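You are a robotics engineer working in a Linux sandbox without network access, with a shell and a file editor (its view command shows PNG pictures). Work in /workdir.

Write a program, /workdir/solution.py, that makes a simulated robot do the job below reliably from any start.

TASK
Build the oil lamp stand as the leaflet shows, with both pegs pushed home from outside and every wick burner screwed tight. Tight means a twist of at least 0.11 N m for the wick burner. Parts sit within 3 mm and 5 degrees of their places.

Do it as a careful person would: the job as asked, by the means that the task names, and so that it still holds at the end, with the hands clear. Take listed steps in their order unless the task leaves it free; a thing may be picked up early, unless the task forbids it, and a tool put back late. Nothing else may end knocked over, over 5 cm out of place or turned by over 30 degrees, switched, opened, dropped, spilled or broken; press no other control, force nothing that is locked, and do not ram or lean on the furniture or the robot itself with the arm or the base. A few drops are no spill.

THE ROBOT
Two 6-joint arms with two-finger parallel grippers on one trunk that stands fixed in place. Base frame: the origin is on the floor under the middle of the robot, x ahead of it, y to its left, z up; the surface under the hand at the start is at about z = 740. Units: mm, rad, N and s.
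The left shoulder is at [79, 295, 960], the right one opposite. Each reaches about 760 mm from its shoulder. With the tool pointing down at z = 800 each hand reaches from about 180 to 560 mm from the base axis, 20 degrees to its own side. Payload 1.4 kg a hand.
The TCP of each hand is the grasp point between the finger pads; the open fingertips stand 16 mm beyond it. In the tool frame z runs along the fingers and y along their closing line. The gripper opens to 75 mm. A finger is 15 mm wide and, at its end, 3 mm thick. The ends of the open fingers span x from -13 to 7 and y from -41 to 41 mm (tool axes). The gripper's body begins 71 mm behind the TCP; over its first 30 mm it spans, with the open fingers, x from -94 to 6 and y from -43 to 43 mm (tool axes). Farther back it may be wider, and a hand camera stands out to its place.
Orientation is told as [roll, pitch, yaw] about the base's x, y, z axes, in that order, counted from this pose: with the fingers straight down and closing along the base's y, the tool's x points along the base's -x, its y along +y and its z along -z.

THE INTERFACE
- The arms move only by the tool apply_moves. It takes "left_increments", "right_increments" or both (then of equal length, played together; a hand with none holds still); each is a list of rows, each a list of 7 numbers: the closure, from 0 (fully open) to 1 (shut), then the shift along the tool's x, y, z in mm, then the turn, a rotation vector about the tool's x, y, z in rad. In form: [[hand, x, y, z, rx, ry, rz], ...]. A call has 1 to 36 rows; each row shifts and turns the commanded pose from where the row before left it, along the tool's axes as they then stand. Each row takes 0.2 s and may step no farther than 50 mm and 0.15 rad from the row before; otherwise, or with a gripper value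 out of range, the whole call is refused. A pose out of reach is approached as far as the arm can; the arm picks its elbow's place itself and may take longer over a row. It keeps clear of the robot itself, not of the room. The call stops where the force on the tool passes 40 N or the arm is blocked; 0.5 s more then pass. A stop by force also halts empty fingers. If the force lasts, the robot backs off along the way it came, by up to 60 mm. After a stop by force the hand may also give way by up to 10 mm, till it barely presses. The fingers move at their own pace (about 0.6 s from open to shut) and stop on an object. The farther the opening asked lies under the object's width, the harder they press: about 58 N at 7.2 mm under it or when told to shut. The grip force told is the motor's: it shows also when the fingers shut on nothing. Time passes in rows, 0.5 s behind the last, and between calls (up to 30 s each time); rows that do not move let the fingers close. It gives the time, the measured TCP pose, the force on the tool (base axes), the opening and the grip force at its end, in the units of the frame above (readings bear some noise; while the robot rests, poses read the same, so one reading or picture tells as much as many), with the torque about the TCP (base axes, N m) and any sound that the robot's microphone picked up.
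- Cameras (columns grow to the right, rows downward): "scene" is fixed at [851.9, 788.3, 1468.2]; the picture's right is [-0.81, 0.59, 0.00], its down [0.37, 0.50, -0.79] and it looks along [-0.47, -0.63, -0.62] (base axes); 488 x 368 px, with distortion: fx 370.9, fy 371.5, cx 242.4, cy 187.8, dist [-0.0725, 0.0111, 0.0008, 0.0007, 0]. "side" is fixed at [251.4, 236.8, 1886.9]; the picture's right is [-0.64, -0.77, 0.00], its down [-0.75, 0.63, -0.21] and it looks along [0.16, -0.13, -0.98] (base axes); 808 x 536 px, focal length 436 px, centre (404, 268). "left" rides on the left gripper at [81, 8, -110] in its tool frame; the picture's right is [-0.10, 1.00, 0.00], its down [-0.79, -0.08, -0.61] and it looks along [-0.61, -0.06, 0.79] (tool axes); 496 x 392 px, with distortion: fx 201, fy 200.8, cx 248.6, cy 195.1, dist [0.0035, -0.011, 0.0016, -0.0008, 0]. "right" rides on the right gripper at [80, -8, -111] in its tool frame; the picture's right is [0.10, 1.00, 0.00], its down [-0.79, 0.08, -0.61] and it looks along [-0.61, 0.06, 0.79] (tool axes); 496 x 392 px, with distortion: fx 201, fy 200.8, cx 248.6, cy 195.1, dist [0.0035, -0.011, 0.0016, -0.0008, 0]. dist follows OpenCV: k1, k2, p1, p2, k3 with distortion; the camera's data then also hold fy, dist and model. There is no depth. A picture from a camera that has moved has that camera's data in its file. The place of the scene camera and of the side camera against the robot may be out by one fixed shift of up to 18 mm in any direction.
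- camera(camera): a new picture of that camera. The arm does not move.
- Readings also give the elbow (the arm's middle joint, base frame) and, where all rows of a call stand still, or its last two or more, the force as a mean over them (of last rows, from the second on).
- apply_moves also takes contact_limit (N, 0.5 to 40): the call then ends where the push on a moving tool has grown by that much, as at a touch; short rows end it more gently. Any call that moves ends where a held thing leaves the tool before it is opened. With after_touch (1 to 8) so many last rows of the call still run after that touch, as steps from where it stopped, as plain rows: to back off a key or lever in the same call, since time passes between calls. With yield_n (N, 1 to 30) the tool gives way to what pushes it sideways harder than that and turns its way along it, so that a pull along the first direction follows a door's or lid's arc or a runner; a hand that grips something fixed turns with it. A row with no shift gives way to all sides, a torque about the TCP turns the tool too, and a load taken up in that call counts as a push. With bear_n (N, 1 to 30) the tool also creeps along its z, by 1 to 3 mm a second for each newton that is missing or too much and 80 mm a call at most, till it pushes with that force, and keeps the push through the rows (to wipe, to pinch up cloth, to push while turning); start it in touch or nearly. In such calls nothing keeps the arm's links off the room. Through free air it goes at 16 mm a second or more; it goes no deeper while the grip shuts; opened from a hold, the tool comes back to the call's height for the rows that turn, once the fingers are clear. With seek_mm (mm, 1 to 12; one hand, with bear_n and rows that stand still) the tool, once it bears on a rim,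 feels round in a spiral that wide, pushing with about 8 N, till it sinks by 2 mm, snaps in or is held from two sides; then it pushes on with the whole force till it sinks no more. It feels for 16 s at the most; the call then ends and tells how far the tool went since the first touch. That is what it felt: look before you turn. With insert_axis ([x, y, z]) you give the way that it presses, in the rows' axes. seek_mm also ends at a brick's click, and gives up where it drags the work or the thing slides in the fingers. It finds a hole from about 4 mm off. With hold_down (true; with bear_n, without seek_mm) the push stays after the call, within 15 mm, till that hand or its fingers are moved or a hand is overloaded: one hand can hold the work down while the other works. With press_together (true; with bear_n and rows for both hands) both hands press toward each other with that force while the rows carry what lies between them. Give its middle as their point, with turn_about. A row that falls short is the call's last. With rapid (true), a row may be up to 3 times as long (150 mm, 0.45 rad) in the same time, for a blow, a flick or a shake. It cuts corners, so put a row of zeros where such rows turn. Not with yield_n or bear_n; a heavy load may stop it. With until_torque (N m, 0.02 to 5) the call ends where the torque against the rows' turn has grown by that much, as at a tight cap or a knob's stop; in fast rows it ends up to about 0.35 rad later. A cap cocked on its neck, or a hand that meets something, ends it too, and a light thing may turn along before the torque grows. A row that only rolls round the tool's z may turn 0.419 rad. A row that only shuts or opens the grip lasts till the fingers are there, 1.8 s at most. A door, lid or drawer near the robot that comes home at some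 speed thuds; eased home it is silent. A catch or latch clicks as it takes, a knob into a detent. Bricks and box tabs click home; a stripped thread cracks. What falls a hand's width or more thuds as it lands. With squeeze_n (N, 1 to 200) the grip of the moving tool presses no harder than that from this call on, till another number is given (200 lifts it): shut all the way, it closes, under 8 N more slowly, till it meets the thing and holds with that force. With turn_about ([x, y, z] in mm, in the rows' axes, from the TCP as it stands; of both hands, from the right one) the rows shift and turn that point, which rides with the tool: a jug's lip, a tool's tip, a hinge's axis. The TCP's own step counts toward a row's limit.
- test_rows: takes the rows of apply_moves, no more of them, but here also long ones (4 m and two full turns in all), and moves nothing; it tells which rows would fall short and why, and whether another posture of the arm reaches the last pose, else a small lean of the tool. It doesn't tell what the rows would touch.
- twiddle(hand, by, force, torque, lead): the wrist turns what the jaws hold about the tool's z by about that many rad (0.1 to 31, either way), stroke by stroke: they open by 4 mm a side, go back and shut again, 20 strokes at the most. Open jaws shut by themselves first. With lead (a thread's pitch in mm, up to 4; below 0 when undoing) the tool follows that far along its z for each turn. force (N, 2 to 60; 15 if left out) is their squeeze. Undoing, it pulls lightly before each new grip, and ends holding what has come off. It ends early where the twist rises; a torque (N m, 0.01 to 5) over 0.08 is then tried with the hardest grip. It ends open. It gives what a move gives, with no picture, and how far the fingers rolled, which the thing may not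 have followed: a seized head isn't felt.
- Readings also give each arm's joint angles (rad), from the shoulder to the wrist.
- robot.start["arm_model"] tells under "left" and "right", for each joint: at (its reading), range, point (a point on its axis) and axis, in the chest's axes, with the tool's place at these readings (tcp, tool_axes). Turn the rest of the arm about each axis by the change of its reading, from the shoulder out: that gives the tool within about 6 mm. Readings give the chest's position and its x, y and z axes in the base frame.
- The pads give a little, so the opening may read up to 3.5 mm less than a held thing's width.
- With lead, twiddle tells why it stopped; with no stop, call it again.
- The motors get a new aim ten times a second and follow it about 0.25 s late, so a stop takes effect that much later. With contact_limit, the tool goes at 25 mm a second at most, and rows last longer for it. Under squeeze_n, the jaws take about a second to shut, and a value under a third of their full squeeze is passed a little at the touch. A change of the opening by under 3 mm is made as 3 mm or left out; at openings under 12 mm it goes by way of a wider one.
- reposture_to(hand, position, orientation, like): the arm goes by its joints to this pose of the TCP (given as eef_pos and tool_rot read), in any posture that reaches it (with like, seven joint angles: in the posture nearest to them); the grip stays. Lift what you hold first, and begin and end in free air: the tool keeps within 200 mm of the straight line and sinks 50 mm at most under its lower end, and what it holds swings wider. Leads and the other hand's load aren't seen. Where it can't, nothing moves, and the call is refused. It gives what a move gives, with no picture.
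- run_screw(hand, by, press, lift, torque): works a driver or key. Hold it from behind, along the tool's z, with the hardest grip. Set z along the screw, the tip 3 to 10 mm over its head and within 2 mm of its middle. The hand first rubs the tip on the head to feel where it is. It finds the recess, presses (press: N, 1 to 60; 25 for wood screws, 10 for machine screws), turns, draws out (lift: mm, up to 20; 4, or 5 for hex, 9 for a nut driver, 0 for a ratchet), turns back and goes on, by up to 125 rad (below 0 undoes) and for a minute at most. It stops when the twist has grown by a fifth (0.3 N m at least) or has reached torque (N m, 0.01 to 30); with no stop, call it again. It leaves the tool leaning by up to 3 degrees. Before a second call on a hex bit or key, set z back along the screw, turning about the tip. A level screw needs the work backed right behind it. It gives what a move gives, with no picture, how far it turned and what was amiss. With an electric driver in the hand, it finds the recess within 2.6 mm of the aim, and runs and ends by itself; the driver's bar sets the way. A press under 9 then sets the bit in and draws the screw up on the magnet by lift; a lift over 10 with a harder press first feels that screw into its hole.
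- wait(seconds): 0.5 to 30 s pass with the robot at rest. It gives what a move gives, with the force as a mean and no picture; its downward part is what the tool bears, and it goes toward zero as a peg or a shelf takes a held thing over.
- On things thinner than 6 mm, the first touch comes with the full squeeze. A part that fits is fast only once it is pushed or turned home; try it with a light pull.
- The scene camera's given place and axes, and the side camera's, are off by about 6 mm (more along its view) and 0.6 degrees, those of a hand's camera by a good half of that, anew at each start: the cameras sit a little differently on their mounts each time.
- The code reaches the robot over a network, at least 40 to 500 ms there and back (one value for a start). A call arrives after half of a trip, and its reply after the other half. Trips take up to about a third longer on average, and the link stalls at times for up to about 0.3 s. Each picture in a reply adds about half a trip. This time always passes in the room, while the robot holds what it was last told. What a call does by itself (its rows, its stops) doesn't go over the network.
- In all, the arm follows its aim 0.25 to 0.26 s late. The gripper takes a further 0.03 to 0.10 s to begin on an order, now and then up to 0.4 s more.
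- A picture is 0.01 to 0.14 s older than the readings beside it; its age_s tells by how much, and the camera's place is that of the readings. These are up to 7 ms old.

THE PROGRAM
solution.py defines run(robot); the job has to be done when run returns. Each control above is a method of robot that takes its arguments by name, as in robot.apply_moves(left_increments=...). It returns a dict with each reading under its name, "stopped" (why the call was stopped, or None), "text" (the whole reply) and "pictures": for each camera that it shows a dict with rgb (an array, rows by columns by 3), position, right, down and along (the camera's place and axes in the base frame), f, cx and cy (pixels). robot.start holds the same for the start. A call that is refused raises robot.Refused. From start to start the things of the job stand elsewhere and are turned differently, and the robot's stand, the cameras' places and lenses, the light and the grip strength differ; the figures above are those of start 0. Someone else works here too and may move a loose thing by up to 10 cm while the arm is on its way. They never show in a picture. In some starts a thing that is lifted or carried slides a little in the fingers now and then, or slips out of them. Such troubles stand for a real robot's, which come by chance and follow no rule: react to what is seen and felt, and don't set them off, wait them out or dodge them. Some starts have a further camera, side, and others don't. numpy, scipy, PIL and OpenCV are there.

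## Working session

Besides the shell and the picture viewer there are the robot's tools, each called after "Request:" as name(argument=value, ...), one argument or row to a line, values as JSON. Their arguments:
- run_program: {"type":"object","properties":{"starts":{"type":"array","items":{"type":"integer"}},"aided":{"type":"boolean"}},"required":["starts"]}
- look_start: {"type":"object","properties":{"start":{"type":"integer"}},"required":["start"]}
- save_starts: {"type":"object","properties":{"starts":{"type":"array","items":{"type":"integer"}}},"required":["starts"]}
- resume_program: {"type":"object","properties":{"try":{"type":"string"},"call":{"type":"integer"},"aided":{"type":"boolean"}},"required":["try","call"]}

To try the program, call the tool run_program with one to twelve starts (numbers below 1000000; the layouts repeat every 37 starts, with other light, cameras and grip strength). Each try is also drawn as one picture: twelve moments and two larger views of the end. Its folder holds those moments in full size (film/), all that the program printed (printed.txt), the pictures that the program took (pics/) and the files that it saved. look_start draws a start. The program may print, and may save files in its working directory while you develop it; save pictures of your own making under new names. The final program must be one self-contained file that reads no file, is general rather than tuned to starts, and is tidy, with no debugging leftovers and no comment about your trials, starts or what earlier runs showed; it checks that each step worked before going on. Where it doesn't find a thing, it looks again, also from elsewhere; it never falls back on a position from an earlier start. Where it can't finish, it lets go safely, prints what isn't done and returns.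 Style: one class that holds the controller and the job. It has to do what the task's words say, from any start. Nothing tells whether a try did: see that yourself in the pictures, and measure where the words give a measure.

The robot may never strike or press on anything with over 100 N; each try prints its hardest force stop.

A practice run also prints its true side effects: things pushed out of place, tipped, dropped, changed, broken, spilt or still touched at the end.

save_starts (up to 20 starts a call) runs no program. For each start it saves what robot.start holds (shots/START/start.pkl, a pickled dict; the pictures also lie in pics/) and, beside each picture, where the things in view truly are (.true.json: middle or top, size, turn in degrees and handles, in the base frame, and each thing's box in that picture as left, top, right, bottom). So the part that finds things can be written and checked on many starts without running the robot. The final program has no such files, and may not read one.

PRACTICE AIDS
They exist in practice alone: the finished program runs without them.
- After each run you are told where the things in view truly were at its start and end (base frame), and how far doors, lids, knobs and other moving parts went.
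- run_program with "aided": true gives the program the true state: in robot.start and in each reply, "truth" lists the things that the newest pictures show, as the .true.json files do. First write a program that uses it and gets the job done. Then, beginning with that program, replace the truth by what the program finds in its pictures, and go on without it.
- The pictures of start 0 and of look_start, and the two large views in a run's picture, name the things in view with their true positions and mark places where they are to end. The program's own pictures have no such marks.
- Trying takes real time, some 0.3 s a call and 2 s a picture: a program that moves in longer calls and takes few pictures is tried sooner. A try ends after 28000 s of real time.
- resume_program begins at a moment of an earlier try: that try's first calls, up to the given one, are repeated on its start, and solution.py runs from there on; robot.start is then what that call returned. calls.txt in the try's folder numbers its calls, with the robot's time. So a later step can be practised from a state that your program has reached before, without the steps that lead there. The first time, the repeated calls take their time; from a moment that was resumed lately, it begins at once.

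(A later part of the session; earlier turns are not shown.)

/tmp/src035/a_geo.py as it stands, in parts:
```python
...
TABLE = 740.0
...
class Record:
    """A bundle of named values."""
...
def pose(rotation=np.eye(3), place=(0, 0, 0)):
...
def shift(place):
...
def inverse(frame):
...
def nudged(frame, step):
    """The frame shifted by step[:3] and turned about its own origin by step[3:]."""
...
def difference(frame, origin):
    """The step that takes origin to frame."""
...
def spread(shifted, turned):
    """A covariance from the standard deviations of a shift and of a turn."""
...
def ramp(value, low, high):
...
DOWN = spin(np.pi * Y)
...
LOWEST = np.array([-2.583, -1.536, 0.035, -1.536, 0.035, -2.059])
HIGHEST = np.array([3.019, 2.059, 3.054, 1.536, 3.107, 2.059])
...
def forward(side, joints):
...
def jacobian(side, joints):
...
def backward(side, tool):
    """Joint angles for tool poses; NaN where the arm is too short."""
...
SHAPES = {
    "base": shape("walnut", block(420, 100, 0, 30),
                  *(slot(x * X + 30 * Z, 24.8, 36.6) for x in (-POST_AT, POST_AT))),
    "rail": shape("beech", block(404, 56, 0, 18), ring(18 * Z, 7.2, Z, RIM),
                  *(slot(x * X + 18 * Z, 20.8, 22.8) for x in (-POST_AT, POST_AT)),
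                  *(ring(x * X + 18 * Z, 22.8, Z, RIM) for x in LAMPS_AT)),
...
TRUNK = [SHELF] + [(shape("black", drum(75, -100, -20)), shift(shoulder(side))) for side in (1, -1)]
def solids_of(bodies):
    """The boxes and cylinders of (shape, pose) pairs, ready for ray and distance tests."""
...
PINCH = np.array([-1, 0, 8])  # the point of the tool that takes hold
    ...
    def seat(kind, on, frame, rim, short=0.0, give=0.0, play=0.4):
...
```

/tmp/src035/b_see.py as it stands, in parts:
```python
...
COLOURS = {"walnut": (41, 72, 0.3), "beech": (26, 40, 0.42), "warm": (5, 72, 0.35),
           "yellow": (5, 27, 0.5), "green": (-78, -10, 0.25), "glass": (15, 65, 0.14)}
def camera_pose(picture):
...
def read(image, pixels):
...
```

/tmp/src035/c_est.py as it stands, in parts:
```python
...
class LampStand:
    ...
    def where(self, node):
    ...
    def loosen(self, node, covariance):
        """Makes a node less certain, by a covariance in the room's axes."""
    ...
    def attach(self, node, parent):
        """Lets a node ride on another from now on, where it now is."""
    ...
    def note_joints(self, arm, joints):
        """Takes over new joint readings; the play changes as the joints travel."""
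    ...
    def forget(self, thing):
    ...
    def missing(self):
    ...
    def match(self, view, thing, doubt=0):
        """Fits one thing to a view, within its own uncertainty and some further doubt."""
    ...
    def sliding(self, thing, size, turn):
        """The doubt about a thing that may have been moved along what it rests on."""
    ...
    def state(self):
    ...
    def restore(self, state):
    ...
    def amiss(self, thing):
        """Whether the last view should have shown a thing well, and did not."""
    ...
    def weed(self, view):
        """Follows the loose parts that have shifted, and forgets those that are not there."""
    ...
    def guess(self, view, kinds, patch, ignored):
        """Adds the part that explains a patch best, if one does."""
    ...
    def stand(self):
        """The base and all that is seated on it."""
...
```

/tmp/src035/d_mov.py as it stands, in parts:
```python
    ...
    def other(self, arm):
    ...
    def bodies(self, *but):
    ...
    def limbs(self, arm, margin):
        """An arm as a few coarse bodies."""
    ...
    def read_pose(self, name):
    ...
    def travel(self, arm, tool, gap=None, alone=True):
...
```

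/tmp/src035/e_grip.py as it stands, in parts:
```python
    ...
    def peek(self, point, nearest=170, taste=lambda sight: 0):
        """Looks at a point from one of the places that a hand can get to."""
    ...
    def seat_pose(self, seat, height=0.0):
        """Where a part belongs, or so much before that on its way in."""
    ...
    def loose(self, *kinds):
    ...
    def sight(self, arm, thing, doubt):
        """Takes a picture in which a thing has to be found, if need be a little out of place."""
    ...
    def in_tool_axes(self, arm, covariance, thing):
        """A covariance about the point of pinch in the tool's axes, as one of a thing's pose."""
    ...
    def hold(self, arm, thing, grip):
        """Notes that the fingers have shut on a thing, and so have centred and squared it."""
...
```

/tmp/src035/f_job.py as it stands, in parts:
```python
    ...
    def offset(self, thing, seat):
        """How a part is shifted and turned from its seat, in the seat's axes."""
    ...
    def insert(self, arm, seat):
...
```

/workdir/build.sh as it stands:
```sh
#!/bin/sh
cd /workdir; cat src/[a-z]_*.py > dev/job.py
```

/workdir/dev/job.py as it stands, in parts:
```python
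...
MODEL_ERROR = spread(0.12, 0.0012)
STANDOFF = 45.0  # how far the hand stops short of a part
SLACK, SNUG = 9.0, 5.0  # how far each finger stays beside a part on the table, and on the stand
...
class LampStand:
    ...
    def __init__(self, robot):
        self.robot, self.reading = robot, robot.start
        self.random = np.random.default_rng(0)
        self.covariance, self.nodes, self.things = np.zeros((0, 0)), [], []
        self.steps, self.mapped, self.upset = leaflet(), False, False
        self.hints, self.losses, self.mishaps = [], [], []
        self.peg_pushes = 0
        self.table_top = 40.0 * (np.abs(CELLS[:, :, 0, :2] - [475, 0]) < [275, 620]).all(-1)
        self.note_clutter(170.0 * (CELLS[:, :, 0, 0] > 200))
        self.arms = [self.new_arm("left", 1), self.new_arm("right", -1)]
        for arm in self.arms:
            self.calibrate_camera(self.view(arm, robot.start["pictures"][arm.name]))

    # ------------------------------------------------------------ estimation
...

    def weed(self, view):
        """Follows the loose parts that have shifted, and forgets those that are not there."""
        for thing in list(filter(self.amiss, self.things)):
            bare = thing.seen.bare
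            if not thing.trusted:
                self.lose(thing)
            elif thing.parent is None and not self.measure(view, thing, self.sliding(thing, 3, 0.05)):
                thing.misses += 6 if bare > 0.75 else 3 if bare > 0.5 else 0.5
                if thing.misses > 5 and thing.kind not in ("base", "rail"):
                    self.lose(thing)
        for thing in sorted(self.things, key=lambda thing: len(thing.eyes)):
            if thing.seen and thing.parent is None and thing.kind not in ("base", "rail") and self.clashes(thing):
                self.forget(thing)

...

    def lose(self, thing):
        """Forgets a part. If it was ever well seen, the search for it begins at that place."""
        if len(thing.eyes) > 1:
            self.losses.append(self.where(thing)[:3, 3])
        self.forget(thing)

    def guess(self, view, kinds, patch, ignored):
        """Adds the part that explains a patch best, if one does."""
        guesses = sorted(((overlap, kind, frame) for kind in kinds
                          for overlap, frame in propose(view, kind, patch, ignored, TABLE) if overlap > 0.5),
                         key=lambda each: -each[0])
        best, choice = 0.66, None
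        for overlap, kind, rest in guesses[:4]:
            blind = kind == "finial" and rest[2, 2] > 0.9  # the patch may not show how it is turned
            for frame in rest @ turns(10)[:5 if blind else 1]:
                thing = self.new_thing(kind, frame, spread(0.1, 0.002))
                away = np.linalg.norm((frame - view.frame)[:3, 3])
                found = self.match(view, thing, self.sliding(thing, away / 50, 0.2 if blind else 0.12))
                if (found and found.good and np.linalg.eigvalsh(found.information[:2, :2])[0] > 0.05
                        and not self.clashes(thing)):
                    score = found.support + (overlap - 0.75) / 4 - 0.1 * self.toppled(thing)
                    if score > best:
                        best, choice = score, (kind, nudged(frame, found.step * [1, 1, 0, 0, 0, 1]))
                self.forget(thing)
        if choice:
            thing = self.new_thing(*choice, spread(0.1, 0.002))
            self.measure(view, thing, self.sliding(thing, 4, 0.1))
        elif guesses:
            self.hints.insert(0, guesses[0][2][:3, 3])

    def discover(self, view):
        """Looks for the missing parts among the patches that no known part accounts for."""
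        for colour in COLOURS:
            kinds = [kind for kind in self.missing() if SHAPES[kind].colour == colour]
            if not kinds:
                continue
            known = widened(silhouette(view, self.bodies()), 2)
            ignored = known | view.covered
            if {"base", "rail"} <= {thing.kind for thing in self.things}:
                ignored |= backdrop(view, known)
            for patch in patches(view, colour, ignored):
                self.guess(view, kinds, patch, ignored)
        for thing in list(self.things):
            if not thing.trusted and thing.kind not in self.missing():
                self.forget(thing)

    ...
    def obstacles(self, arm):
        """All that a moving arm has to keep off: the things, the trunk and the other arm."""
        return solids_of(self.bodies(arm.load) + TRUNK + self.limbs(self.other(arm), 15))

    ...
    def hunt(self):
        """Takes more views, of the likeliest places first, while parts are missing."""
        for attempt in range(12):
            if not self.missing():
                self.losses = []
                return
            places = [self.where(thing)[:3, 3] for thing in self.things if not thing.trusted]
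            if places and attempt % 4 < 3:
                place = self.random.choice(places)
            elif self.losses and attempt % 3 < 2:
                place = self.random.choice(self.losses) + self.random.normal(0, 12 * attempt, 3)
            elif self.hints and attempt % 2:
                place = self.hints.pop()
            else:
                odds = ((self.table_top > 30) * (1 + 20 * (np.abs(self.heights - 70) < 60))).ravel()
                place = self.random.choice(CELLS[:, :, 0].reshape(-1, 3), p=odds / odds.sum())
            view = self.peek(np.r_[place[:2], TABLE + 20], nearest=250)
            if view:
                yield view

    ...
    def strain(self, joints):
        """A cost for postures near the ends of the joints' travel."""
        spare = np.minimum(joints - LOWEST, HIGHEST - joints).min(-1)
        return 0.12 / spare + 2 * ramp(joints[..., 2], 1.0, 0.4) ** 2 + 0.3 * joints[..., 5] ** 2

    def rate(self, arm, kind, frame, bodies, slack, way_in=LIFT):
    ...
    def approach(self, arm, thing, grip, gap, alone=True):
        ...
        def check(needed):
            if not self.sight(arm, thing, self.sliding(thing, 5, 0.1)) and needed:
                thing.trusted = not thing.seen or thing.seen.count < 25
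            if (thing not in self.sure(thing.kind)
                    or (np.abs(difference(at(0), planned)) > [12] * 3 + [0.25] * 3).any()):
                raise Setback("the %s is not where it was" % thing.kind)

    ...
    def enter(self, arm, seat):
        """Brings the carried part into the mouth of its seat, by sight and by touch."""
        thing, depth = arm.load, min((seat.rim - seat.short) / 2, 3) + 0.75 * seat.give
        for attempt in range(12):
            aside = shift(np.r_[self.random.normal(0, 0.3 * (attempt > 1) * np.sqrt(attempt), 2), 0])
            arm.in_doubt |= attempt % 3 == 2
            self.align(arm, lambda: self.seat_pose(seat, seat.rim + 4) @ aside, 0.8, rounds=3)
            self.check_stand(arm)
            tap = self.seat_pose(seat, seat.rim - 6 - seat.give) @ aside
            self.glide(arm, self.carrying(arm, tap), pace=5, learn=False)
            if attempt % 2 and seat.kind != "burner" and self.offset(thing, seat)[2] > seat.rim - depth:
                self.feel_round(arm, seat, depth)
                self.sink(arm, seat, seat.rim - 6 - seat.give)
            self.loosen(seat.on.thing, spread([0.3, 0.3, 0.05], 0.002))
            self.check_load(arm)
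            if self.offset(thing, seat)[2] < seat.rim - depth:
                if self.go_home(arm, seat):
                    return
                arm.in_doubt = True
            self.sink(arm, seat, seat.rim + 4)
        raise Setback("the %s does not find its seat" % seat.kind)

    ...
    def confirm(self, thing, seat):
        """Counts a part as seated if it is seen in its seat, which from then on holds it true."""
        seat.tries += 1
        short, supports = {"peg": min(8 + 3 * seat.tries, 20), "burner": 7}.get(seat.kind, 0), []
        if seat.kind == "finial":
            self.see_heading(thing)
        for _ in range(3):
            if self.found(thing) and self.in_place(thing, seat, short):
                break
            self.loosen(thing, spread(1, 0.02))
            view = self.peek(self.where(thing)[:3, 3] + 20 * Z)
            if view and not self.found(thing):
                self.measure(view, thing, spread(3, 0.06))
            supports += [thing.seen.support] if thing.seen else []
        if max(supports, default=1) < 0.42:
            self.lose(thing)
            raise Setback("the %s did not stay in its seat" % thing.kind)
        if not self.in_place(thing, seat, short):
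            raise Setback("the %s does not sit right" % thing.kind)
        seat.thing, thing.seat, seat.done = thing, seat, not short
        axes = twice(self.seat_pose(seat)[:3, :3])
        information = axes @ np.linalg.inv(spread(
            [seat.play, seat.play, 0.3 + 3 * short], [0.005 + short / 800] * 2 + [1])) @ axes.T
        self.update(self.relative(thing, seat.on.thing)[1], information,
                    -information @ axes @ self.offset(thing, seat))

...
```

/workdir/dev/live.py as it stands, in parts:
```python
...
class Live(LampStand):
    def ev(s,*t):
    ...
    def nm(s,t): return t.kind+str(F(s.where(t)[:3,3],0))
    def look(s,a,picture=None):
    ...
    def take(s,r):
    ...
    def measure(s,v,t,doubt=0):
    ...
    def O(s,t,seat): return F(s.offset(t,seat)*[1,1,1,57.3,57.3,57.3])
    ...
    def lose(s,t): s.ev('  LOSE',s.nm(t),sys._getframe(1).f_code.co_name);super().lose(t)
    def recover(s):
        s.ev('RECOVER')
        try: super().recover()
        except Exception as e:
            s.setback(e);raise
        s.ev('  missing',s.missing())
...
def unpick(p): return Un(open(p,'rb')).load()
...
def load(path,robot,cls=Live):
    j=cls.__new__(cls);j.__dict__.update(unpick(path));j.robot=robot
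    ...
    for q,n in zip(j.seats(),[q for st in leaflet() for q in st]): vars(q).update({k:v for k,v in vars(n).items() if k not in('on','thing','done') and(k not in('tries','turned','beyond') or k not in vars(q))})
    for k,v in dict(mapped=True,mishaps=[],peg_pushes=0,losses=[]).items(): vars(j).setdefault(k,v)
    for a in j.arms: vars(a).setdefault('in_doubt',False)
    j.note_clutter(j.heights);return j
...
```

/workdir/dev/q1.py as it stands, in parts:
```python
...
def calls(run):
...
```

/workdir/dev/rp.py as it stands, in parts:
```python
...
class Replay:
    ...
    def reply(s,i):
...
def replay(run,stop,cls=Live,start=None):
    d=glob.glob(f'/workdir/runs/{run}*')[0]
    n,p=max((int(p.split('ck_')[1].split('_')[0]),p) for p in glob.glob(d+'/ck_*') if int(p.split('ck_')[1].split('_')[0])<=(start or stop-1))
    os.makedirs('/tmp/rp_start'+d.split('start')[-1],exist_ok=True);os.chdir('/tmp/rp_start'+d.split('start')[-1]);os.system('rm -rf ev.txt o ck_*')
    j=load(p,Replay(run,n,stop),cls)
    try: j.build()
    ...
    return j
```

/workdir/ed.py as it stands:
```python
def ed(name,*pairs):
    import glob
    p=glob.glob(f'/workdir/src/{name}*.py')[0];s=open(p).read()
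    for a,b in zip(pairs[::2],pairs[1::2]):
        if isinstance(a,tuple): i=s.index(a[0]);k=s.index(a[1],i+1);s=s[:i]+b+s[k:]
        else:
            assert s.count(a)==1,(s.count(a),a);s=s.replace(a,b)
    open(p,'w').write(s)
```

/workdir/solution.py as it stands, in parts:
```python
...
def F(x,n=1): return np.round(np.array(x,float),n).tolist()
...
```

```bash
cd /workdir && cat > dev/w7.py <<'E'
from q1 import *
def P(o,s): return pose(Rotation.from_euler('xyz',o[s+'_tool_rot']).as_matrix(),o[s+'_eef_pos'])@DOWN
def refined(side,joints,doubt,tool,N):
    slopes=jacobian(side,joints)/N[:,None]
    return joints+np.linalg.solve(slopes.T@slopes+np.eye(6)/doubt**2,slopes.T@(difference(tool,forward(side,joints))/N))
ALL=[]
for run in sorted(glob.glob('runs/035*')):
    run=run[5:];d,L=calls(run);j=unpick(sorted(glob.glob(d+'/ck_*'))[0]);ev={}
    for l in open(d+'/ev.txt'):
        if '  look' in l: ev[int(l.split()[0])]=l.split()[4]
    for a in j['arms']:
        s=a.name;last=None;D=[];RT=[];N=[]
        for i,(n,k,o) in enumerate(L,1):
            if n=='camera':
                if k['camera']==s and last:
                    c=camera_pose(o['pictures'][s])@inverse(a.mount);q=np.delete(last[s+'_joint angles'],2)
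                    t=forward(a.side,refined(a.side,q,1e-3,P(last,s),np.r_[[.12]*3,[9e-4]*3]))
                    D.append(difference(c,t));RT.append(t[:3,:3]);N.append(i)
            elif s+'_eef_pos' in o: last=o
        D=np.array(D)*[1,1,1,1e3,1e3,1e3];RT=np.array(RT);A=np.concatenate([RT,np.tile(np.eye(3),(len(RT),1,1))],2);R=[];B=[]
        for y in(D[:,:3],D[:,3:]):
            x=np.linalg.lstsq(A.reshape(-1,6),y.ravel(),rcond=None)[0];R.append(np.linalg.norm(y-A@x,axis=1));B.append(F(x[3:]))
        k=np.argsort(-R[0])[:2];m=np.argsort(-R[1])[:1]
        print(run[9:],s[0],B,'now',F(np.percentile(np.linalg.norm(D[:,:3],axis=1),[50,95])),'res',F(np.percentile(R[0],[50,95])),F(np.percentile(R[1],[50,95])),[(F(R[0][i]),ev.get(N[i])) for i in k],[(F(R[1][i]),ev.get(N[i])) for i in m])
E
./py dev/w7.py
```

```text
149 l [[0.7, -0.3, 0.9], [-0.0, 0.2, -1.3]] now [0.6, 1.2] res [0.2, 0.5] [0.8, 2.3] [(1.3, 'advance>push_pegs'), (1.1, 'align>check_load')] [(6.4, 'screw>sight')]
149 r [[-0.2, 0.1, -0.1], [-0.2, 0.3, -1.4]] now [0.5, 0.9] res [0.2, 0.5] [0.8, 2.5] [(1.7, 'screw>sight'), (1.6, 'align>check_load')] [(6.3, 'align>check_load')]
157 l [[0.2, 0.7, 0.9], [0.6, 1.2, 0.2]] now [0.8, 1.3] res [0.3, 0.7] [0.9, 4.2] [(2.9, 'enter>check_load'), (2.1, 'screw>sight')] [(9.7, 'screw>sight')]
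157 r [[-0.2, -0.2, -0.1], [0.6, 0.9, 0.4]] now [0.4, 0.8] res [0.3, 0.5] [0.8, 2.0] [(1.1, 'check>sight'), (0.6, 'check>sight')] [(5.0, 'check>sight')]
159 l [[0.8, 0.3, 1.0], [-0.1, -0.1, -0.5]] now [0.7, 1.1] res [0.2, 0.5] [0.8, 1.8] [(0.8, 'check>sight'), (0.7, 'align>check_load')] [(3.7, 'hunt>peek')]
159 r [[-0.2, -0.1, 0.1], [-0.0, -0.2, -0.9]] now [0.4, 0.6] res [0.3, 0.5] [0.8, 2.0] [(1.4, 'check>sight'), (0.8, 'advance>push_pegs')] [(5.7, 'screw>sight')]
160 l [[0.2, -0.7, 0.9], [-0.1, 1.2, 0.1]] now [0.6, 1.4] res [0.2, 0.4] [0.7, 1.4] [(0.5, 'screw>sight'), (0.5, 'pick>check_load')] [(4.9, 'screw>sight')]
160 r [[-0.2, 0.3, 0.1], [-0.1, 1.1, 0.1]] now [0.5, 0.7] res [0.2, 0.4] [0.8, 1.3] [(1.0, 'enter>check_load'), (0.6, None)] [(1.7, 'screw>sight')]
161 l [[-0.6, 0.7, 1.0], [0.7, 2.7, -0.5]] now [1.0, 1.7] res [0.2, 0.4] [0.7, 1.3] [(1.0, None), (0.6, 'check>sight')] [(2.8, None)]
161 r [[-0.1, -0.2, 0.1], [0.6, 2.6, -0.5]] now [0.3, 0.6] res [0.3, 0.5] [0.7, 1.4] [(0.6, 'see_heading>peek'), (0.6, 'screw>sight')] [(2.4, 'screw>sight')]
162 l [[0.7, -0.7, 1.1], [-0.1, -0.8, 1.5]] now [0.9, 1.8] res [0.2, 0.5] [0.8, 2.0] [(1.1, 'screw>sight'), (0.9, 'check>sight')] [(5.7, 'see_heading>peek')]
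162 r [[-0.1, 0.2, 0.0], [-0.1, -0.8, 1.5]] now [0.4, 1.0] res [0.3, 0.7] [0.8, 2.6] [(2.1, 'check>sight'), (1.6, 'release>sight')] [(4.2, 'check>sight')]
164 l [[0.1, -0.6, 0.8], [0.5, 1.4, 0.6]] now [0.6, 1.2] res [0.2, 0.4] [0.7, 1.3] [(0.7, 'release>sight'), (0.6, 'align>check_load')] [(2.0, 'hunt>peek')]
164 r [[-0.2, 0.2, 0.0], [0.5, 1.5, 0.6]] now [0.7, 1.0] res [0.3, 0.4] [0.7, 1.2] [(0.6, 'check>sight'), (0.6, 'check>sight')] [(1.7, 'hunt>peek')]
165 l [[0.8, 0.4, 1.3], [0.4, 0.9, -1.2]] now [0.9, 1.7] res [0.3, 0.6] [1.0, 2.7] [(1.5, 'release>sight'), (1.4, 'check>sight')] [(8.2, 'check>sight')]
165 r [[-0.3, -0.1, 0.0], [0.6, 0.9, -1.7]] now [0.4, 0.8] res [0.3, 0.7] [0.8, 2.8] [(1.6, 'check>sight'), (1.4, 'release>sight')] [(6.4, 'hunt>peek')]
167 l [[0.7, 0.1, 1.0], [-0.6, 0.6, 0.1]] now [0.6, 1.0] res [0.3, 0.5] [0.8, 2.2] [(1.5, 'screw>sight'), (1.4, 'check>sight')] [(6.4, 'screw>sight')]
167 r [[-0.3, -0.1, -0.1], [-0.6, 0.8, 0.3]] now [0.5, 0.9] res [0.3, 0.5] [0.8, 2.5] [(1.2, 'screw>sight'), (1.0, 'release>sight')] [(6.1, 'screw>sight')]
170 l [[0.0, 1.0, 1.3], [0.3, -0.7, -0.3]] now [0.9, 1.8] res [0.2, 0.5] [0.9, 2.3] [(1.5, 'hunt>peek'), (1.2, 'hunt>peek')] [(8.0, 'hunt>peek')]
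170 r [[0.1, -0.3, 0.0], [0.4, -0.7, -0.0]] now [0.4, 0.7] res [0.3, 0.5] [0.9, 2.6] [(0.8, 'hunt>peek'), (0.8, 'pick>check_load')] [(4.5, 'hunt>peek')]
174 l [[0.1, -0.6, 1.0], [0.9, 2.4, -1.2]] now [1.0, 1.8] res [0.3, 1.3] [0.8, 3.5] [(2.9, None), (1.7, 'align>check_load')] [(5.3, None)]
174 r [[-0.1, 0.2, -0.1], [1.1, 2.2, -0.2]] now [0.4, 0.7] res [0.3, 0.5] [0.7, 1.8] [(0.5, 'pick>check_load'), (0.5, None)] [(3.0, None)]
183 l [[0.5, -0.5, 0.9], [1.2, -0.0, 1.9]] now [0.6, 1.1] res [0.2, 0.4] [0.7, 1.5] [(0.9, 'check>sight'), (0.6, 'release>sight')] [(3.8, 'check>sight')]
183 r [[-0.1, 0.3, 0.1], [1.3, 0.1, 1.6]] now [0.4, 0.7] res [0.2, 0.4] [0.8, 1.6] [(1.3, 'move_rail>sight'), (0.6, 'check>sight')] [(3.8, 'move_rail>sight')]
```

```bash
cd /workdir && cat > /tmp/e1.py <<'E'
import sys;sys.path.insert(0,'/workdir')
from ed import ed
ed('a','''def sag(joints):''','''def refined(side, joints, tool, doubt):
    """Weighs joint angles against a tool pose, which says little of them where the arm is stretched."""
    noise = np.repeat([0.12, 0.0009], 3)
    slopes, miss = jacobian(side, joints) / noise[:, None], difference(tool, forward(side, joints)) / noise
    return joints + np.linalg.solve(slopes.T @ slopes + np.eye(6) / doubt ** 2, slopes.T @ miss)


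def sag(joints):''')
ed('c','''closure=0.0, load=None, parked=False, in_doubt=False)''','''bias=np.eye(6, 8) * 0.05, closure=0.0, load=None, parked=False, in_doubt=False)''',
'''        self.note_joints(arm, backward(side, read_pose))
        arm.aim = arm.joints.copy()
''','''        arm.aim = arm.read = backward(side, read_pose)
        self.note_joints(arm, arm.read)
''',
'''    def new_thing(self''','''    def note_creep(self, arm, picture):
        """Takes over how the joints have crept since the last reading.

        The told place of the camera shows it, once its errors are taken out that are
        fixed to the hand or to the room. These are fitted to all pictures so far.
        """
        tool = forward(arm.side, arm.read)
        step = difference(camera_pose(picture) @ inverse(arm.mount), tool).reshape(2, 3).T
        slopes = np.hstack([tool[:3, :3], np.eye(3)])
        arm.bias = arm.bias + slopes.T @ np.hstack([slopes, step])
        step = step - slopes @ np.linalg.solve(arm.bias[:, :6], arm.bias[:, 6:])
        self.note_joints(arm, refined(arm.side, arm.read, nudged(tool, step.T.ravel()), 0.004))

    def new_thing(self''',
'''        self.note_joints(arm, backward(arm.side, camera_pose(picture) @ inverse(arm.mount)))
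''','''        self.note_creep(arm, picture)
''')
ed('d',('''            joints = backward(arm.side, self.read_pose(arm.name))''','''        return reply'''),
'''            told = np.delete(reply[arm.name + "_joint angles"], 2)
            arm.read = refined(arm.side, told, self.read_pose(arm.name), 0.001)
            self.note_joints(arm, arm.read)
''')
E
python /tmp/e1.py && ./build.sh && cat dev/dry.py && cat dev/mk.py
```

```text
from dbg import *
import os,traceback
class Refused(Exception): pass
class Dry(LampStand):
    def init(s,L):
        s.reading=dict(s.reading);s.out=[];s.worst=[];s.L=L;s.gaps={a.name:75. for a in s.arms};s.npic=0;s.nmove=0
        for a in s.arms: a.lead=a.lead*0
    def survey(s): s.mapped=True
    def calibrate_camera(s,v): pass
    def view(s,a,p): pass
    def gap(s,a): return s.gaps[a.name]
    def relax(s,a): a.aim=a.joints
    def look(s,a,picture=None):
        s.npic+=1
        for t in s.things: t.seen=Record(good=True,share=1,count=50,colour=1,support=1)
    def hunt(s): return []
    def with_lead(s,a,path): return np.array(path)
    def send(s,aims,**o):
        s.nmove+=1
        for a,p in aims: a.aim=a.joints=np.array(p[-1])
        return None
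    def check_load(s,a): s.look(a)
    def follow(s,ways,pace,learn=True):
        for a,w in ways:
            if a.closure!=getattr(a,'c0',0): s.gaps[a.name]=75*(1-a.closure);a.c0=a.closure
        s.nmove+=1;who=[f.name for f in traceback.extract_stack()[:-1] if f.filename.endswith('job.py') and f.name not in('build','advance','carry_out')]
        for a,w in ways:
            P=np.concatenate([np.linspace(p,q,int(np.linalg.norm((p-q)*SWEEP)/6)+2) for p,q in zip(w,w[1:])])
            skip=[a.load]+[t for t in s.things if t is getattr(s,'gripped',None) or ('push_pegs' in who and t.kind=='peg')]
            o=s.other(a);c,r=s.balls(o,o.joints,s.gap(o));C,R=s.balls(a,P[::3] if len(ways)==1 else P[:1],s.gap(a))
            arms=(np.linalg.norm(C[:,R>10][:,:,None]-c[r>10],axis=-1)-R[R>10][:,None]-r[r>10]).min()
            room=s.clearance(a,P,s.gap(a),solids_of(s.bodies(*skip)+TRUNK)).min()
            if room<0.5 or arms<10: s.worst.append(f'{">".join(who)}:{getattr(s,"now","")} {room:.1f}/{arms:.0f}')
        for a,w in ways: a.aim=a.joints=np.array(w[-1])
    def fingers(s,arms,gap,**o):
        for a in arms: s.gaps[a.name]=gap if gap else 30.;s.reading[a.name+'_finger_force']=0;a.closure=a.c0=1-gap/75+1e-6
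        if gap: s.gripped=None
    def travel(s,a,tool,gap=None,alone=True):
        super().travel(a,tool,gap,alone)
    def shut_on(s,arms,t,widths):
        s.gripped=t
        for a,w in zip(arms,widths): s.gaps[a.name]=w;a.closure=a.c0=1.00001
    def press(s,p): pass
    def sink(s,a,seat,h,lift=0): super().sink(a,seat,max(h,seat.short))
    def glide(s,a,tool,pace=12.,learn=True):
        if a.load and sys._getframe(1).f_code.co_name=='set_down': tool=shift(2*Z)@tool
        super().glide(a,tool,pace,learn)
    def move_rail(s,rail,*fr,pace=12.):
        if pace==8 and (inverse(s.seat_pose(s.steps[2][0]))@fr[0])[2,3]<0: fr=[shift(3*Z)@fr[0]]
        super().move_rail(rail,*fr,pace=pace)
    def stroke(s,a,tools,force,point):
        s.gripped=[t for t in s.things if t.kind=='burner' and np.linalg.norm(s.where(t)[:3,3]-point)<1][0]
        s.follow([(a,s.through(a,tools))],10);s.strokes+=1;return .25
    def witness(s,a): a.in_doubt=False
    def screw(s,seat):
        s.strokes=0;s.now='screw';super().screw(seat);s.out.append(f's{s.strokes}')
    def push_pegs(s,seats):
        s.now='push'
        for q in seats: q.thing.frame=q.frame@shift(12*Z)
        p=s.press
        def press(x):
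            for a,f,_ in x:
                q=max(seats,key=lambda q:s.seat_pose(q)[1,3]*a.side);h=s.offset(q.thing,q)[2];q.thing.frame=q.frame;s.glide(a,shift(unit(f)*h)@s.where(a.tool))
        s.press=press
        try: super().push_pegs(seats)
        finally: del s.press
    def carry_out(s,m):
        s.now=m.thing.kind;g=(s.where(m.thing)@m.turn@m.grip)
        s.out.append(f'{m.thing.kind[:2]}{m.arm.name[0].upper()}{"" if m.end.seat else "*"}');super().carry_out(m)
    def fit_rail(s,*a): s.now='rail';super().fit_rail(*a)
def make(r):
    j=Dry(Record(start=pickle.load(open(f'/workdir/shots/{r%37}/start.pkl','rb')),Refused=Refused));j.init(r)
    p=f'/workdir/v/lay{r%37}.pkl'
    if os.path.exists(p): j.table_top,h,T=pickle.load(open(p,'rb'))
    else:
        T=truth_of(r);B=T[0][1];G=CELLS[:,:,0];h=288.*((G[...,0]>B[0,3]+225+50*(r%37==35))&(abs(G[...,1]-B[1,3]+20)<210))
        j.table_top=ndimage.distance_transform_edt(np.pad((G[...,0]>{394:140}.get(0,B[0,3]-290))&(abs(G[...,1])<600),1))[1:-1,1:-1]*CELL
        if r%37==22: T=[(k,f) if k!='finial' else [q for q in pickle.load(open('/workdir/v/map59.pkl','rb'))[2] if q[0]=='finial'][0] for k,f in T]
        while sum(k=='burner' for k,f in T)<4:
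            S=solids_of([(SHAPES[k],f) for k,f in T]);P=np.array([[x,y,750.] for x in range(300,460,20) for y in(-420,-380,-340,340,420,380)]);T.append(('burner',shift(P[distance(P,S).argmax()]-10*Z)))
    for k,f in T: j.new_thing(k,f,spread(.1,.001)).trusted=True
    j.note_clutter(h)
    for a in j.arms: a.joints=a.aim=j.reach(a,aimed([300,390*a.side,972],.1*a.side,.1))
    return j
if __name__=='__main__':
  import io,collections
  for r in eval(sys.argv[1]):
    j=make(r);t0=time.time();b=io.StringIO()
    try:
        with contextlib.redirect_stdout(b): j.build();j.finish()
    except Exception: traceback.print_exc()
    c=collections.Counter(b.getvalue().strip().split('\n'));W={}
    for w in j.worst: k,v=w.rsplit(' ',1);W[k]=min(W.get(k,v),v,key=lambda v:float(v.split('/')[0]))
    print(r,f'{time.time()-t0:.0f}s p{j.npic} m{j.nmove}',' '.join(j.out),'|',[(k[:70],n) for k,n in c.items() if 'built' not in k] or 'ok',W or '',flush=True)
"""solution.py = job + embedded instrumentation (one file)"""
import ast
src=open('/workdir/dev/dbg.py').read();want={'overlay','Tap','startno','F','D','txt','kinds'}
parts=[ast.get_source_segment(src,n) for n in ast.parse(src).body if getattr(n,'name','') in want]
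live=open('/workdir/dev/live.py').read().replace('from dbg import *','import sys,pickle,time')
open('/workdir/solution.py','w').write(open('/workdir/dev/job.py').read()+'\n\n'+'\n'.join(parts)+'\n'+live)
```

```bash
cd /workdir && cat > /tmp/e2.py <<'E'
import sys;sys.path.insert(0,'/workdir')
from ed import ed
ed('c','''self.hints, self.losses, self.mishaps = [], [], []''','''self.hints, self.losses, self.ghosts, self.mishaps = [], [], [], []''',
('''    def weed(self, view):''','''        for thing in sorted(self.things, key'''),
'''    def weed(self, view):
        """Follows the loose parts that have shifted, and forgets the parts that are not there."""
        for thing in list(filter(self.amiss, self.things)):
            seen, bears = thing.seen, any(each.parent is thing for each in self.things)
            if thing.trusted and thing.parent in self.things:
                thing.misses += 2 * (seen.support < 0.35 and seen.colour < 0.15)
            elif thing.trusted and not (thing.parent or self.measure(view, thing, self.sliding(thing, 3, 0.05))):
                thing.misses += 6 if seen.bare > 0.75 else 3 if seen.bare > 0.5 else 0.5
            if not thing.trusted or thing.misses > 5 and not bears and thing.kind not in ("base", "rail"):
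                self.lose(thing)
''',
('''    def lose(self, thing):''','''    def guess(self'''),
'''    def lose(self, thing):
        """Forgets a part. If it was ever well seen, the search for it begins at that place.

        One that was on the stand leaves a ghost, which the empty hands keep off while it is missing.
        """
        if len(thing.eyes) > 1:
            self.losses.append(self.where(thing)[:3, 3])
            if thing.parent in self.things:
                self.ghosts.append(Record(kind=thing.kind, frame=self.where(thing), parent=thing.parent))
        self.forget(thing)

    def recall(self, view, ghost):
        """Adds a part that was lost on the stand if it shows there after all, perhaps askew."""
        thing = self.new_thing(ghost.kind, ghost.frame, spread(0.1, 0.002))
        self.attach(thing, ghost.parent)
        found = self.match(view, thing, ASKEW)
        if not (found and found.good and found.support > 0.66 and self.measure(view, thing, ASKEW)):
            self.forget(thing)

''',
'''        for colour in COLOURS:
''','''        for ghost in self.ghosts:
            if ghost.kind in self.missing() and not any(
                    np.linalg.norm((self.where(thing) - ghost.frame)[:3, 3]) < 20
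                    for thing in self.things if thing.kind == ghost.kind):
                self.recall(view, ghost)
        for colour in COLOURS:
''',
'''STANDOFF = 45.0''','''ASKEW = spread(2, 0.15)  # doubt about a part that has not gone into its seat
STANDOFF = 45.0''')
ed('d','''        return solids_of(self.bodies(arm.load) + TRUNK + self.limbs(self.other(arm), 15))''',
'''        ghosts = [(SHAPES[ghost.kind], ghost.frame) for ghost in self.ghosts if not arm.load]
        return solids_of(self.bodies(arm.load) + ghosts + TRUNK + self.limbs(self.other(arm), 15))''')
ed('e','''                self.losses = []
''','''                self.losses, self.ghosts = [], []
''',
'''            places = [self.where(thing)[:3, 3] for thing in self.things if not thing.trusted]
            if places and attempt % 4 < 3:
                place = self.random.choice(places)
''','''            places, level = [self.where(thing)[:3, 3] for thing in self.things if not thing.trusted], TABLE
            if places and attempt % 4 < 3:
                *place, level = self.random.choice(places)
''','''np.r_[place[:2], TABLE + 20], nearest=250)''','''np.r_[place[:2], level + 20], nearest=250)''',
'''        """A cost for postures near the ends of the joints' travel."""
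        spare = np.minimum(joints - LOWEST, HIGHEST - joints).min(-1)
        return 0.12 / spare + 2 * ramp(joints[..., 2], 1.0, 0.4) ** 2 + 0.3 * joints[..., 5] ** 2
''','''        """A cost for postures near the ends of the joints' travel, or with a nearly straight elbow."""
        spare, elbow = np.minimum(joints - LOWEST, HIGHEST - joints).min(-1), joints[..., 2]
        return (0.12 / spare + 2 * ramp(elbow, 1.0, 0.4) ** 2 + 8 * ramp(elbow, 0.7, 0.45)
                + 0.3 * joints[..., 5] ** 2)
''',
'''            if not self.sight(arm, thing, self.sliding(thing, 5, 0.1)) and needed:''',
'''            if not self.sight(arm, thing, ASKEW if thing.parent else self.sliding(thing, 5, 0.1)) and needed:''')
ed('f','''            if self.offset(thing, seat)[2] < seat.rim - depth:
''','''            swivelled = seat.kind == "burner" and self.amiss(thing) and thing.seen.support < 0.4
            if self.offset(thing, seat)[2] < seat.rim - depth and not swivelled:
''',
'''            self.loosen(thing, spread(1, 0.02))
            view = self.peek(self.where(thing)[:3, 3] + 20 * Z)''','''            self.loosen(thing, ASKEW / 2 if seat.kind == "burner" else spread(1, 0.02))
            view = self.peek(self.where(thing)[:3, 3] + 20 * Z)''',
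'''        for arm in self.arms:
            with contextlib.suppress(Setback, self.robot.Refused):
''','''        for arm in self.arms * 2:  # a second time, in case the first did not work
            with contextlib.suppress(Exception):
''')
s=open('/workdir/dev/live.py').read()
s=s.replace("peg_pushes=0,losses=[])","peg_pushes=0,losses=[],ghosts=[])").replace("vars(a).setdefault('in_doubt',False)","vars(a).setdefault('in_doubt',False);vars(a).setdefault('read',a.joints);vars(a).setdefault('bias',np.eye(6,8)*.05)")
s=s.replace("    def recover(s):","    def recall(s,v,g):\n        n=len(s.things);super().recall(v,g)\n        if len(s.things)>n: s.ev('  RECALLED',s.nm(s.things[-1]),s.things[-1].seen.support,F(s.where(s.things[-1])[:3,2],2))\n    def recover(s):")
open('/workdir/dev/live.py','w').write(s)
E
python /tmp/e2.py && ./build.sh && cat > dev/w8.py <<'E'
from rp import *
def rebuild(run,ck):
    d=glob.glob(f'/workdir/runs/{run}*')[0];os.makedirs('/tmp/rp_start170',exist_ok=True);os.chdir('/tmp/rp_start170');os.system('rm -rf ev.txt o')
    R=Replay(run,ck,9999);return load(glob.glob(f'{d}/ck_{ck}_*')[0],R),R
def shot(j,R,n):
    i=n-1
    while R.reply(i)[0]=='camera': i-=1
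    j.take(R.reply(i)[2]);name,k,o=R.reply(n);a=j.arms[k['camera']=='right'];R.n=n;j.n0=0;return a,o['pictures'][a.name]
if __name__=='__main__':
  print(sorted(int(p.split('ck_')[1].split('_')[0]) for p in glob.glob('runs/035_start170/ck_*')))
  # a badly seated burner, seen with doubt about its tilt
  j,R=rebuild('035_start170',957);seat=[q for q in j.steps[5] if not q.thing and j.seat_pose(q)[1,3]>100][0];b=[t for t in j.loose('burner') if t.parent][0]
  st=j.state()
  for n in(946,948,951,953,959,961):
    j.restore(st);j.loosen(b,ASKEW/2);a,p=shot(j,R,n);j.look(a,p);print(n,b.seen and (b.seen.good,round(b.seen.support,2)),j.O(b,seat))
  j.restore(st)
  for n in(948,951,953,959,961):
    if n<955: j.loosen(b,ASKEW/2)
    a,p=shot(j,R,n);j.look(a,p);print('seq',n,b.seen and (b.seen.good,round(b.seen.support,2)),j.O(b,seat))
  j.restore(st);j.lose(b)
  for n in(966,968,970,972,974,976,978,980,983,985,987):
    a,p=shot(j,R,n);j.look(a,p);print('ghost',n,[(t.trusted,t.seen and round(t.seen.support,2),j.O(t,seat)) for t in j.things if t.kind=='burner' and t.parent and not t.seat])
  j,R=rebuild('035_start170',1172);j.ghosts=[Record(kind='burner',frame=j.seat_pose(j.steps[5][[q.thing is None for q in j.steps[5]].index(True)],6),parent=j.steps[4][0].thing)]
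  for n in(1147,1149,1155,1157,1161,1163,1165,1172,1177,1179,1187,1195,1200):
    a,p=shot(j,R,n);j.look(a,p);print('gone',n,j.missing(),[t.misses for t in j.stand()])
  os.system('grep -v " look" ev.txt')
E
./py dev/w8.py
```

```text
1157 2900.3   LOSE green[408.0, 146.0, 824.0] weed
[36, 95, 194, 279, 344, 398, 456, 498, 533, 559, 590, 613, 643, 747, 773, 885, 909, 957, 989, 1041, 1172, 1206, 1237, 1269, 1301, 1339, 1367, 1399, 1429, 1433]
946 (np.True_, np.float64(0.53)) [0.3, 3.5, 8.2, -0.7, 3.8, 0.0]
948 (np.True_, np.float64(0.88)) [0.4, 3.1, 7.6, -13.4, -1.2, 0.0]
951 (np.False_, np.float64(0.68)) [0.7, 3.4, 7.9, -2.0, -0.9, 0.0]
953 (np.True_, np.float64(0.82)) [0.7, 2.4, 8.7, -13.5, 0.5, 0.0]
959 (np.True_, np.float64(0.52)) [1.1, 3.1, 8.2, -7.2, 0.4, 0.0]
961 (np.True_, np.float64(0.68)) [0.8, 1.7, 8.4, -12.9, 1.0, 0.0]
seq 948 (np.True_, np.float64(0.88)) [0.4, 3.1, 7.6, -13.4, -1.2, 0.0]
seq 951 (np.False_, np.float64(0.65)) [0.4, 3.1, 7.6, -13.4, -1.2, 0.0]
seq 953 (np.True_, np.float64(0.83)) [0.7, 2.2, 8.7, -13.9, 0.5, 0.0]
seq 959 (np.True_, np.float64(0.63)) [0.6, 1.3, 8.0, -13.7, 0.6, 0.0]
seq 961 (np.True_, np.float64(0.7)) [0.6, 1.2, 8.0, -13.6, 0.8, 0.0]
ghost 966 [(False, np.float64(0.96), [1.0, 1.6, 7.8, -12.1, 0.7, 0.0])]
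ghost 968 [(False, np.float64(0.89), [0.9, 1.4, 7.9, -13.6, 0.5, 0.0])]
ghost 970 [(True, np.float64(0.92), [0.8, 1.5, 7.9, -13.4, 0.6, 0.0])]
ghost 972 [(True, None, [0.8, 1.5, 7.9, -13.4, 0.6, 0.0])]
ghost 974 [(True, None, [0.8, 1.5, 7.9, -13.4, 0.6, 0.0])]
ghost 976 [(True, np.float64(0.84), [0.6, 1.9, 8.2, -13.4, 0.6, 0.0])]
ghost 978 [(True, np.float64(0.74), [0.6, 1.6, 8.1, -13.4, 0.7, 0.0])]
ghost 980 [(True, np.float64(0.79), [0.6, 1.7, 8.1, -13.4, 0.6, 0.0])]
ghost 983 [(True, None, [0.6, 1.7, 8.1, -13.4, 0.6, 0.0])]
ghost 985 [(True, np.float64(0.66), [0.6, 1.7, 8.1, -13.4, 0.6, 0.0])]
ghost 987 [(True, None, [0.6, 1.7, 8.1, -13.4, 0.6, 0.0])]
gone 1147 ['burner'] [0, 0, 0, 0, 0, 0, 0, 0, 0, np.int64(2), 0, 0, 0]
gone 1149 ['burner'] [0, 0, 0, 0, 0, 0, 0, 0, 0, np.int64(2), 0, 0, 0]
gone 1155 ['burner'] [0, 0, 0, 0, 0, 0, 0, 0, 0, np.int64(4), 0, 0, 0]
gone 1157 ['green', 'burner'] [0, 0, 0, 0, 0, np.int64(0), 0, 0, 0, 0, 0, 0]
gone 1161 ['green', 'burner'] [0, 0, 0, 0, 0, np.int64(0), 0, 0, 0, 0, 0, 0]
gone 1163 ['green', 'burner'] [0, 0, 0, 0, 0, 0, 0, 0, 0, 0, 0, 0]
gone 1165 ['green', 'burner'] [0, 0, 0, 0, 0, np.int64(0), 0, 0, 0, 0, np.int64(0), 0]
gone 1172 ['green', 'burner'] [0, 0, 0, 0, 0, np.int64(0), 0, 0, 0, 0, np.int64(0), 0]
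gone 1177 ['green', 'burner'] [0, 0, 0, 0, 0, np.int64(0), 0, 0, 0, 0, np.int64(0), 0]
gone 1179 ['green', 'burner'] [0, 0, 0, 0, 0, 0, 0, 0, 0, 0, np.int64(0), 0]
gone 1187 ['green', 'burner'] [0, 0, 0, 0, 0, 0, 0, 0, 0, 0, np.int64(0), 0]
gone 1195 ['green', 'burner'] [0, 0, 0, 0, 0, np.int64(0), 0, 0, 0, 0, np.int64(0), 0]
gone 1200 ['green', 'burner'] [0, 0, 0, 0, 0, np.int64(0), 0, 0, 0, 0, 0, 0]
```

```bash
cd /workdir && cat > /tmp/e3.py <<'E'
import sys;sys.path.insert(0,'/workdir')
from ed import ed
ed('c','''Record(kind=thing.kind, frame=self.where(thing), parent=thing.parent))''','''Record(kind=thing.kind, frame=self.where(thing)))''',
'''        self.attach(thing, ghost.parent)
''','''        self.attach(thing, self.steps[0][0].thing)
''')
E
python /tmp/e3.py && ./build.sh && cat > dev/w9.py <<'E'
from w8 import *
j,R=rebuild('035_start170',909)
class P(Live):
    def sink(s,a,seat,h,lift=0):
        print('sink',h,s.O(a.load,seat))
        if s.robot.i==940:
            t=a.load;doubt=s.in_tool_axes(a,spread([3,.3,3],[.01,.1,.01]),t);p=s.robot.reply(940)[2]['pictures']['left'];b=t.frame
            for k in(1,4,9):
                st=s.state();v=s.look(a,p);r=s.measure(v,t,k*doubt);print(k,r,t.seen.support,t.seen.colour,D(t.frame,b),s.O(t,seat));s.restore(st)
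            raise KeyboardInterrupt
        super().sink(a,seat,h,lift)
try: replay('035_start170',960,P,909)
except KeyboardInterrupt: pass
os.system('tail -8 ev.txt')
E
./py dev/w9.py
```

```text
        ^^^^^^^^^^^^^^^^^^^^^^^^^^^^^^^^^^^^^^^^^^^^^^^^^^^^^^^^^^^^^^^^^^^^^^^^^^^^^^^^^^^^^
        orientation=Rotation.from_matrix((tool @ DOWN)[:3, :3]).as_euler("xyz").tolist()))
        ^^^^^^^^^^^^^^^^^^^^^^^^^^^^^^^^^^^^^^^^^^^^^^^^^^^^^^^^^^^^^^^^^^^^^^^^^^^^^^^^^
  File "/workdir/dev/rp.py", line 25, in f
    if nm!=name: print('DIVERGED at',s.i,name,'was',nm);raise Done()
                                                        ^^^^^^^^^^^^
rp.Done

DIVERGED at 919 reposture_to was apply_moves
Setback: 
DIVERGED at 920 reposture_to was apply_moves
Setback: 
DIVERGED at 921 reposture_to was camera
Setback: 
DIVERGED at 922 reposture_to was apply_moves
Setback: 
DIVERGED at 923 reposture_to was camera
Setback: 
DIVERGED at 924 reposture_to was apply_moves
Setback: 
DIVERGED at 925 reposture_to was camera
Setback: 
DIVERGED at 926 reposture_to was apply_moves
Setback: 
DIVERGED at 927 reposture_to was apply_moves
Setback: 
DIVERGED at 928 reposture_to was apply_moves
Setback: 
DIVERGED at 929 reposture_to was apply_moves
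Setback: 
DIVERGED at 930 reposture_to was camera
Setback: 
```

```bash
cd /workdir && cat > dev/w9.py <<'E'
from w8 import *
j,R=rebuild('035_start170',909)
t=min(j.loose('burner'),key=lambda t:np.linalg.norm(j.where(t)[:2,3]-[219,272]))
for n in(911,913,916): a,p=shot(j,R,n);j.look(a,p)
a,p=shot(j,R,921);j.hold(a,t,inverse(j.where(t))@j.where(a.tool)@shift(PINCH)@shift(-PINCH))
seat=[q for q in j.steps[5] if not q.thing and j.seat_pose(q)[1,3]>100][0]
for n in(921,923,925,930,935): a,p=shot(j,R,n);j.look(a,p);print(n,t.seen.support,j.O(t,seat))
a,p=shot(j,R,940);doubt=j.in_tool_axes(a,spread([3,.3,3],[.01,.1,.01]),t);b=t.frame
for k in(1,4,4,4,9):
    st=j.state();v=j.look(a,p);s0=t.seen.support;r=j.measure(v,t,k*doubt);print(k,s0,r,t.seen.support,t.seen.colour,D(t.frame,b),j.O(t,seat));j.restore(st)
E
./py dev/w9.py
```

```text
921 0.6397263822019875 [126.8, 187.6, -126.7, 0.1, -0.1, 0.0]
923 0.8217802151077416 [127.5, 183.4, -110.8, -0.3, -0.1, 0.0]
925 0.8200396369665006 [1.7, -1.4, 29.1, 0.0, 0.1, -0.0]
930 0.8282728288156905 [1.4, -0.4, 14.3, 0.2, -0.1, 0.0]
935 0.8288592714123534 [1.6, 0.9, 12.5, 0.5, -0.3, 0.0]
1 0.15381875399141207 True 0.5800424991915488 0.41095945 [-2.2, -0.1, -0.4, -0.3, -11.2, -0.1] [0.5, 1.3, 7.7, -9.2, 4.8, 0.0]
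4 0.15381877384166506 False 0.4457776326942766 0.532558 [-0.0, -0.0, 0.0, -0.0, 0.0, -0.0] [1.7, 3.2, 7.3, 0.7, -0.4, 0.0]
4 0.15381878245123895 False 0.4521725461706566 0.5283229 [-0.0, -0.0, 0.0, -0.0, 0.0, -0.0] [1.6, 3.2, 7.3, 0.7, -0.4, 0.0]
4 0.15381878255990994 False 0.5061067372217464 0.5327812 [-0.0, -0.0, 0.0, -0.0, 0.0, -0.0] [1.6, 3.2, 7.3, 0.7, -0.4, 0.0]
9 0.1538187850648303 False 0.49407823084054764 0.53659344 [-0.0, -0.0, 0.0, -0.0, 0.0, -0.0] [1.6, 3.2, 7.3, 0.7, -0.4, 0.0]
```

```bash
cd /workdir; (./py dev/dry.py "[26,22,20,23,24,28,29,30,32,33,34,0,1,2,3,4,5,6]" > /tmp/dryA.txt 2>&1 &); (./py dev/dry.py "[7,8,9,10,11,12,13,14,15,16,17,18,19,21,25,27,31,35,36]" > /tmp/dryB.txt 2>&1 &); sleep 240; cat /tmp/dryA.txt /tmp/dryB.txt | cut -c1-330; awk 'length>120{print FILENAME": "FNR": "length}' src/*.py
```

```text
26 61s p262 m357 yeR* poL fiR* poR peL peR* peR yeL yeR grR grL buL s11 buR s11 buL s12 buR s12 chL chL chR chR fiR | ok {'fit_rail>approach>settle>glide:rail': '-8.2/105', 'fit_rail>let_rail_go>back_off>glide:rail': '-8.1/126'}
22 44s p241 m324 poL poL peL peR* peR yeL grL grR yeR buL s10 buR s10 buL s10 buR s10 chR chR chL chL fiR | ok 
20 36s p232 m317 poL poR peL peR yeL grL grR yeR buL s10 buL s10 buR s10 buR s10 chR chL chL chL fiR | ok 
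23 33s p233 m317 poL poR peR peL grL grR yeR yeL buL s10 buL s10 buR s10 buR s11 chL chR chR chL fiR | ok 
24 40s p239 m322 poL poR peL peL* peR grR yeR yeL grL buR s10 buL s10 buR s10 buL s10 chL chL chR chR fiR | ok 
7 37s p232 m310 poL poL peR peL grR yeL grL yeL buL s10 buL s10 buR s11 buR s10 chL chL chL chR fiR | ok 
8 62s p256 m342 poR poL peL* peL chR* fiR* peR yeL grR grL yeR buR s10 buR s10 buR s10 buL s10 chL chR chL chL fiR | ok 
9 35s p232 m315 poR poL peR peL grR yeL yeR grL buL s10 buR s10 buL s10 buR s10 chL chL chR chR fiL | ok 
10 35s p231 m310 poL poL peL peL grL yeL grL yeR buL s10 buR s10 buL s10 buR s10 chL chL chR chR fiR | ok 
11 40s p237 m319 poL poR peR peL* peL yeL grL yeR grL buL s10 buL s10 buR s10 buL s10 chR chL chL chR fiR | ok 
src/e_grip.py: 221: 121
```

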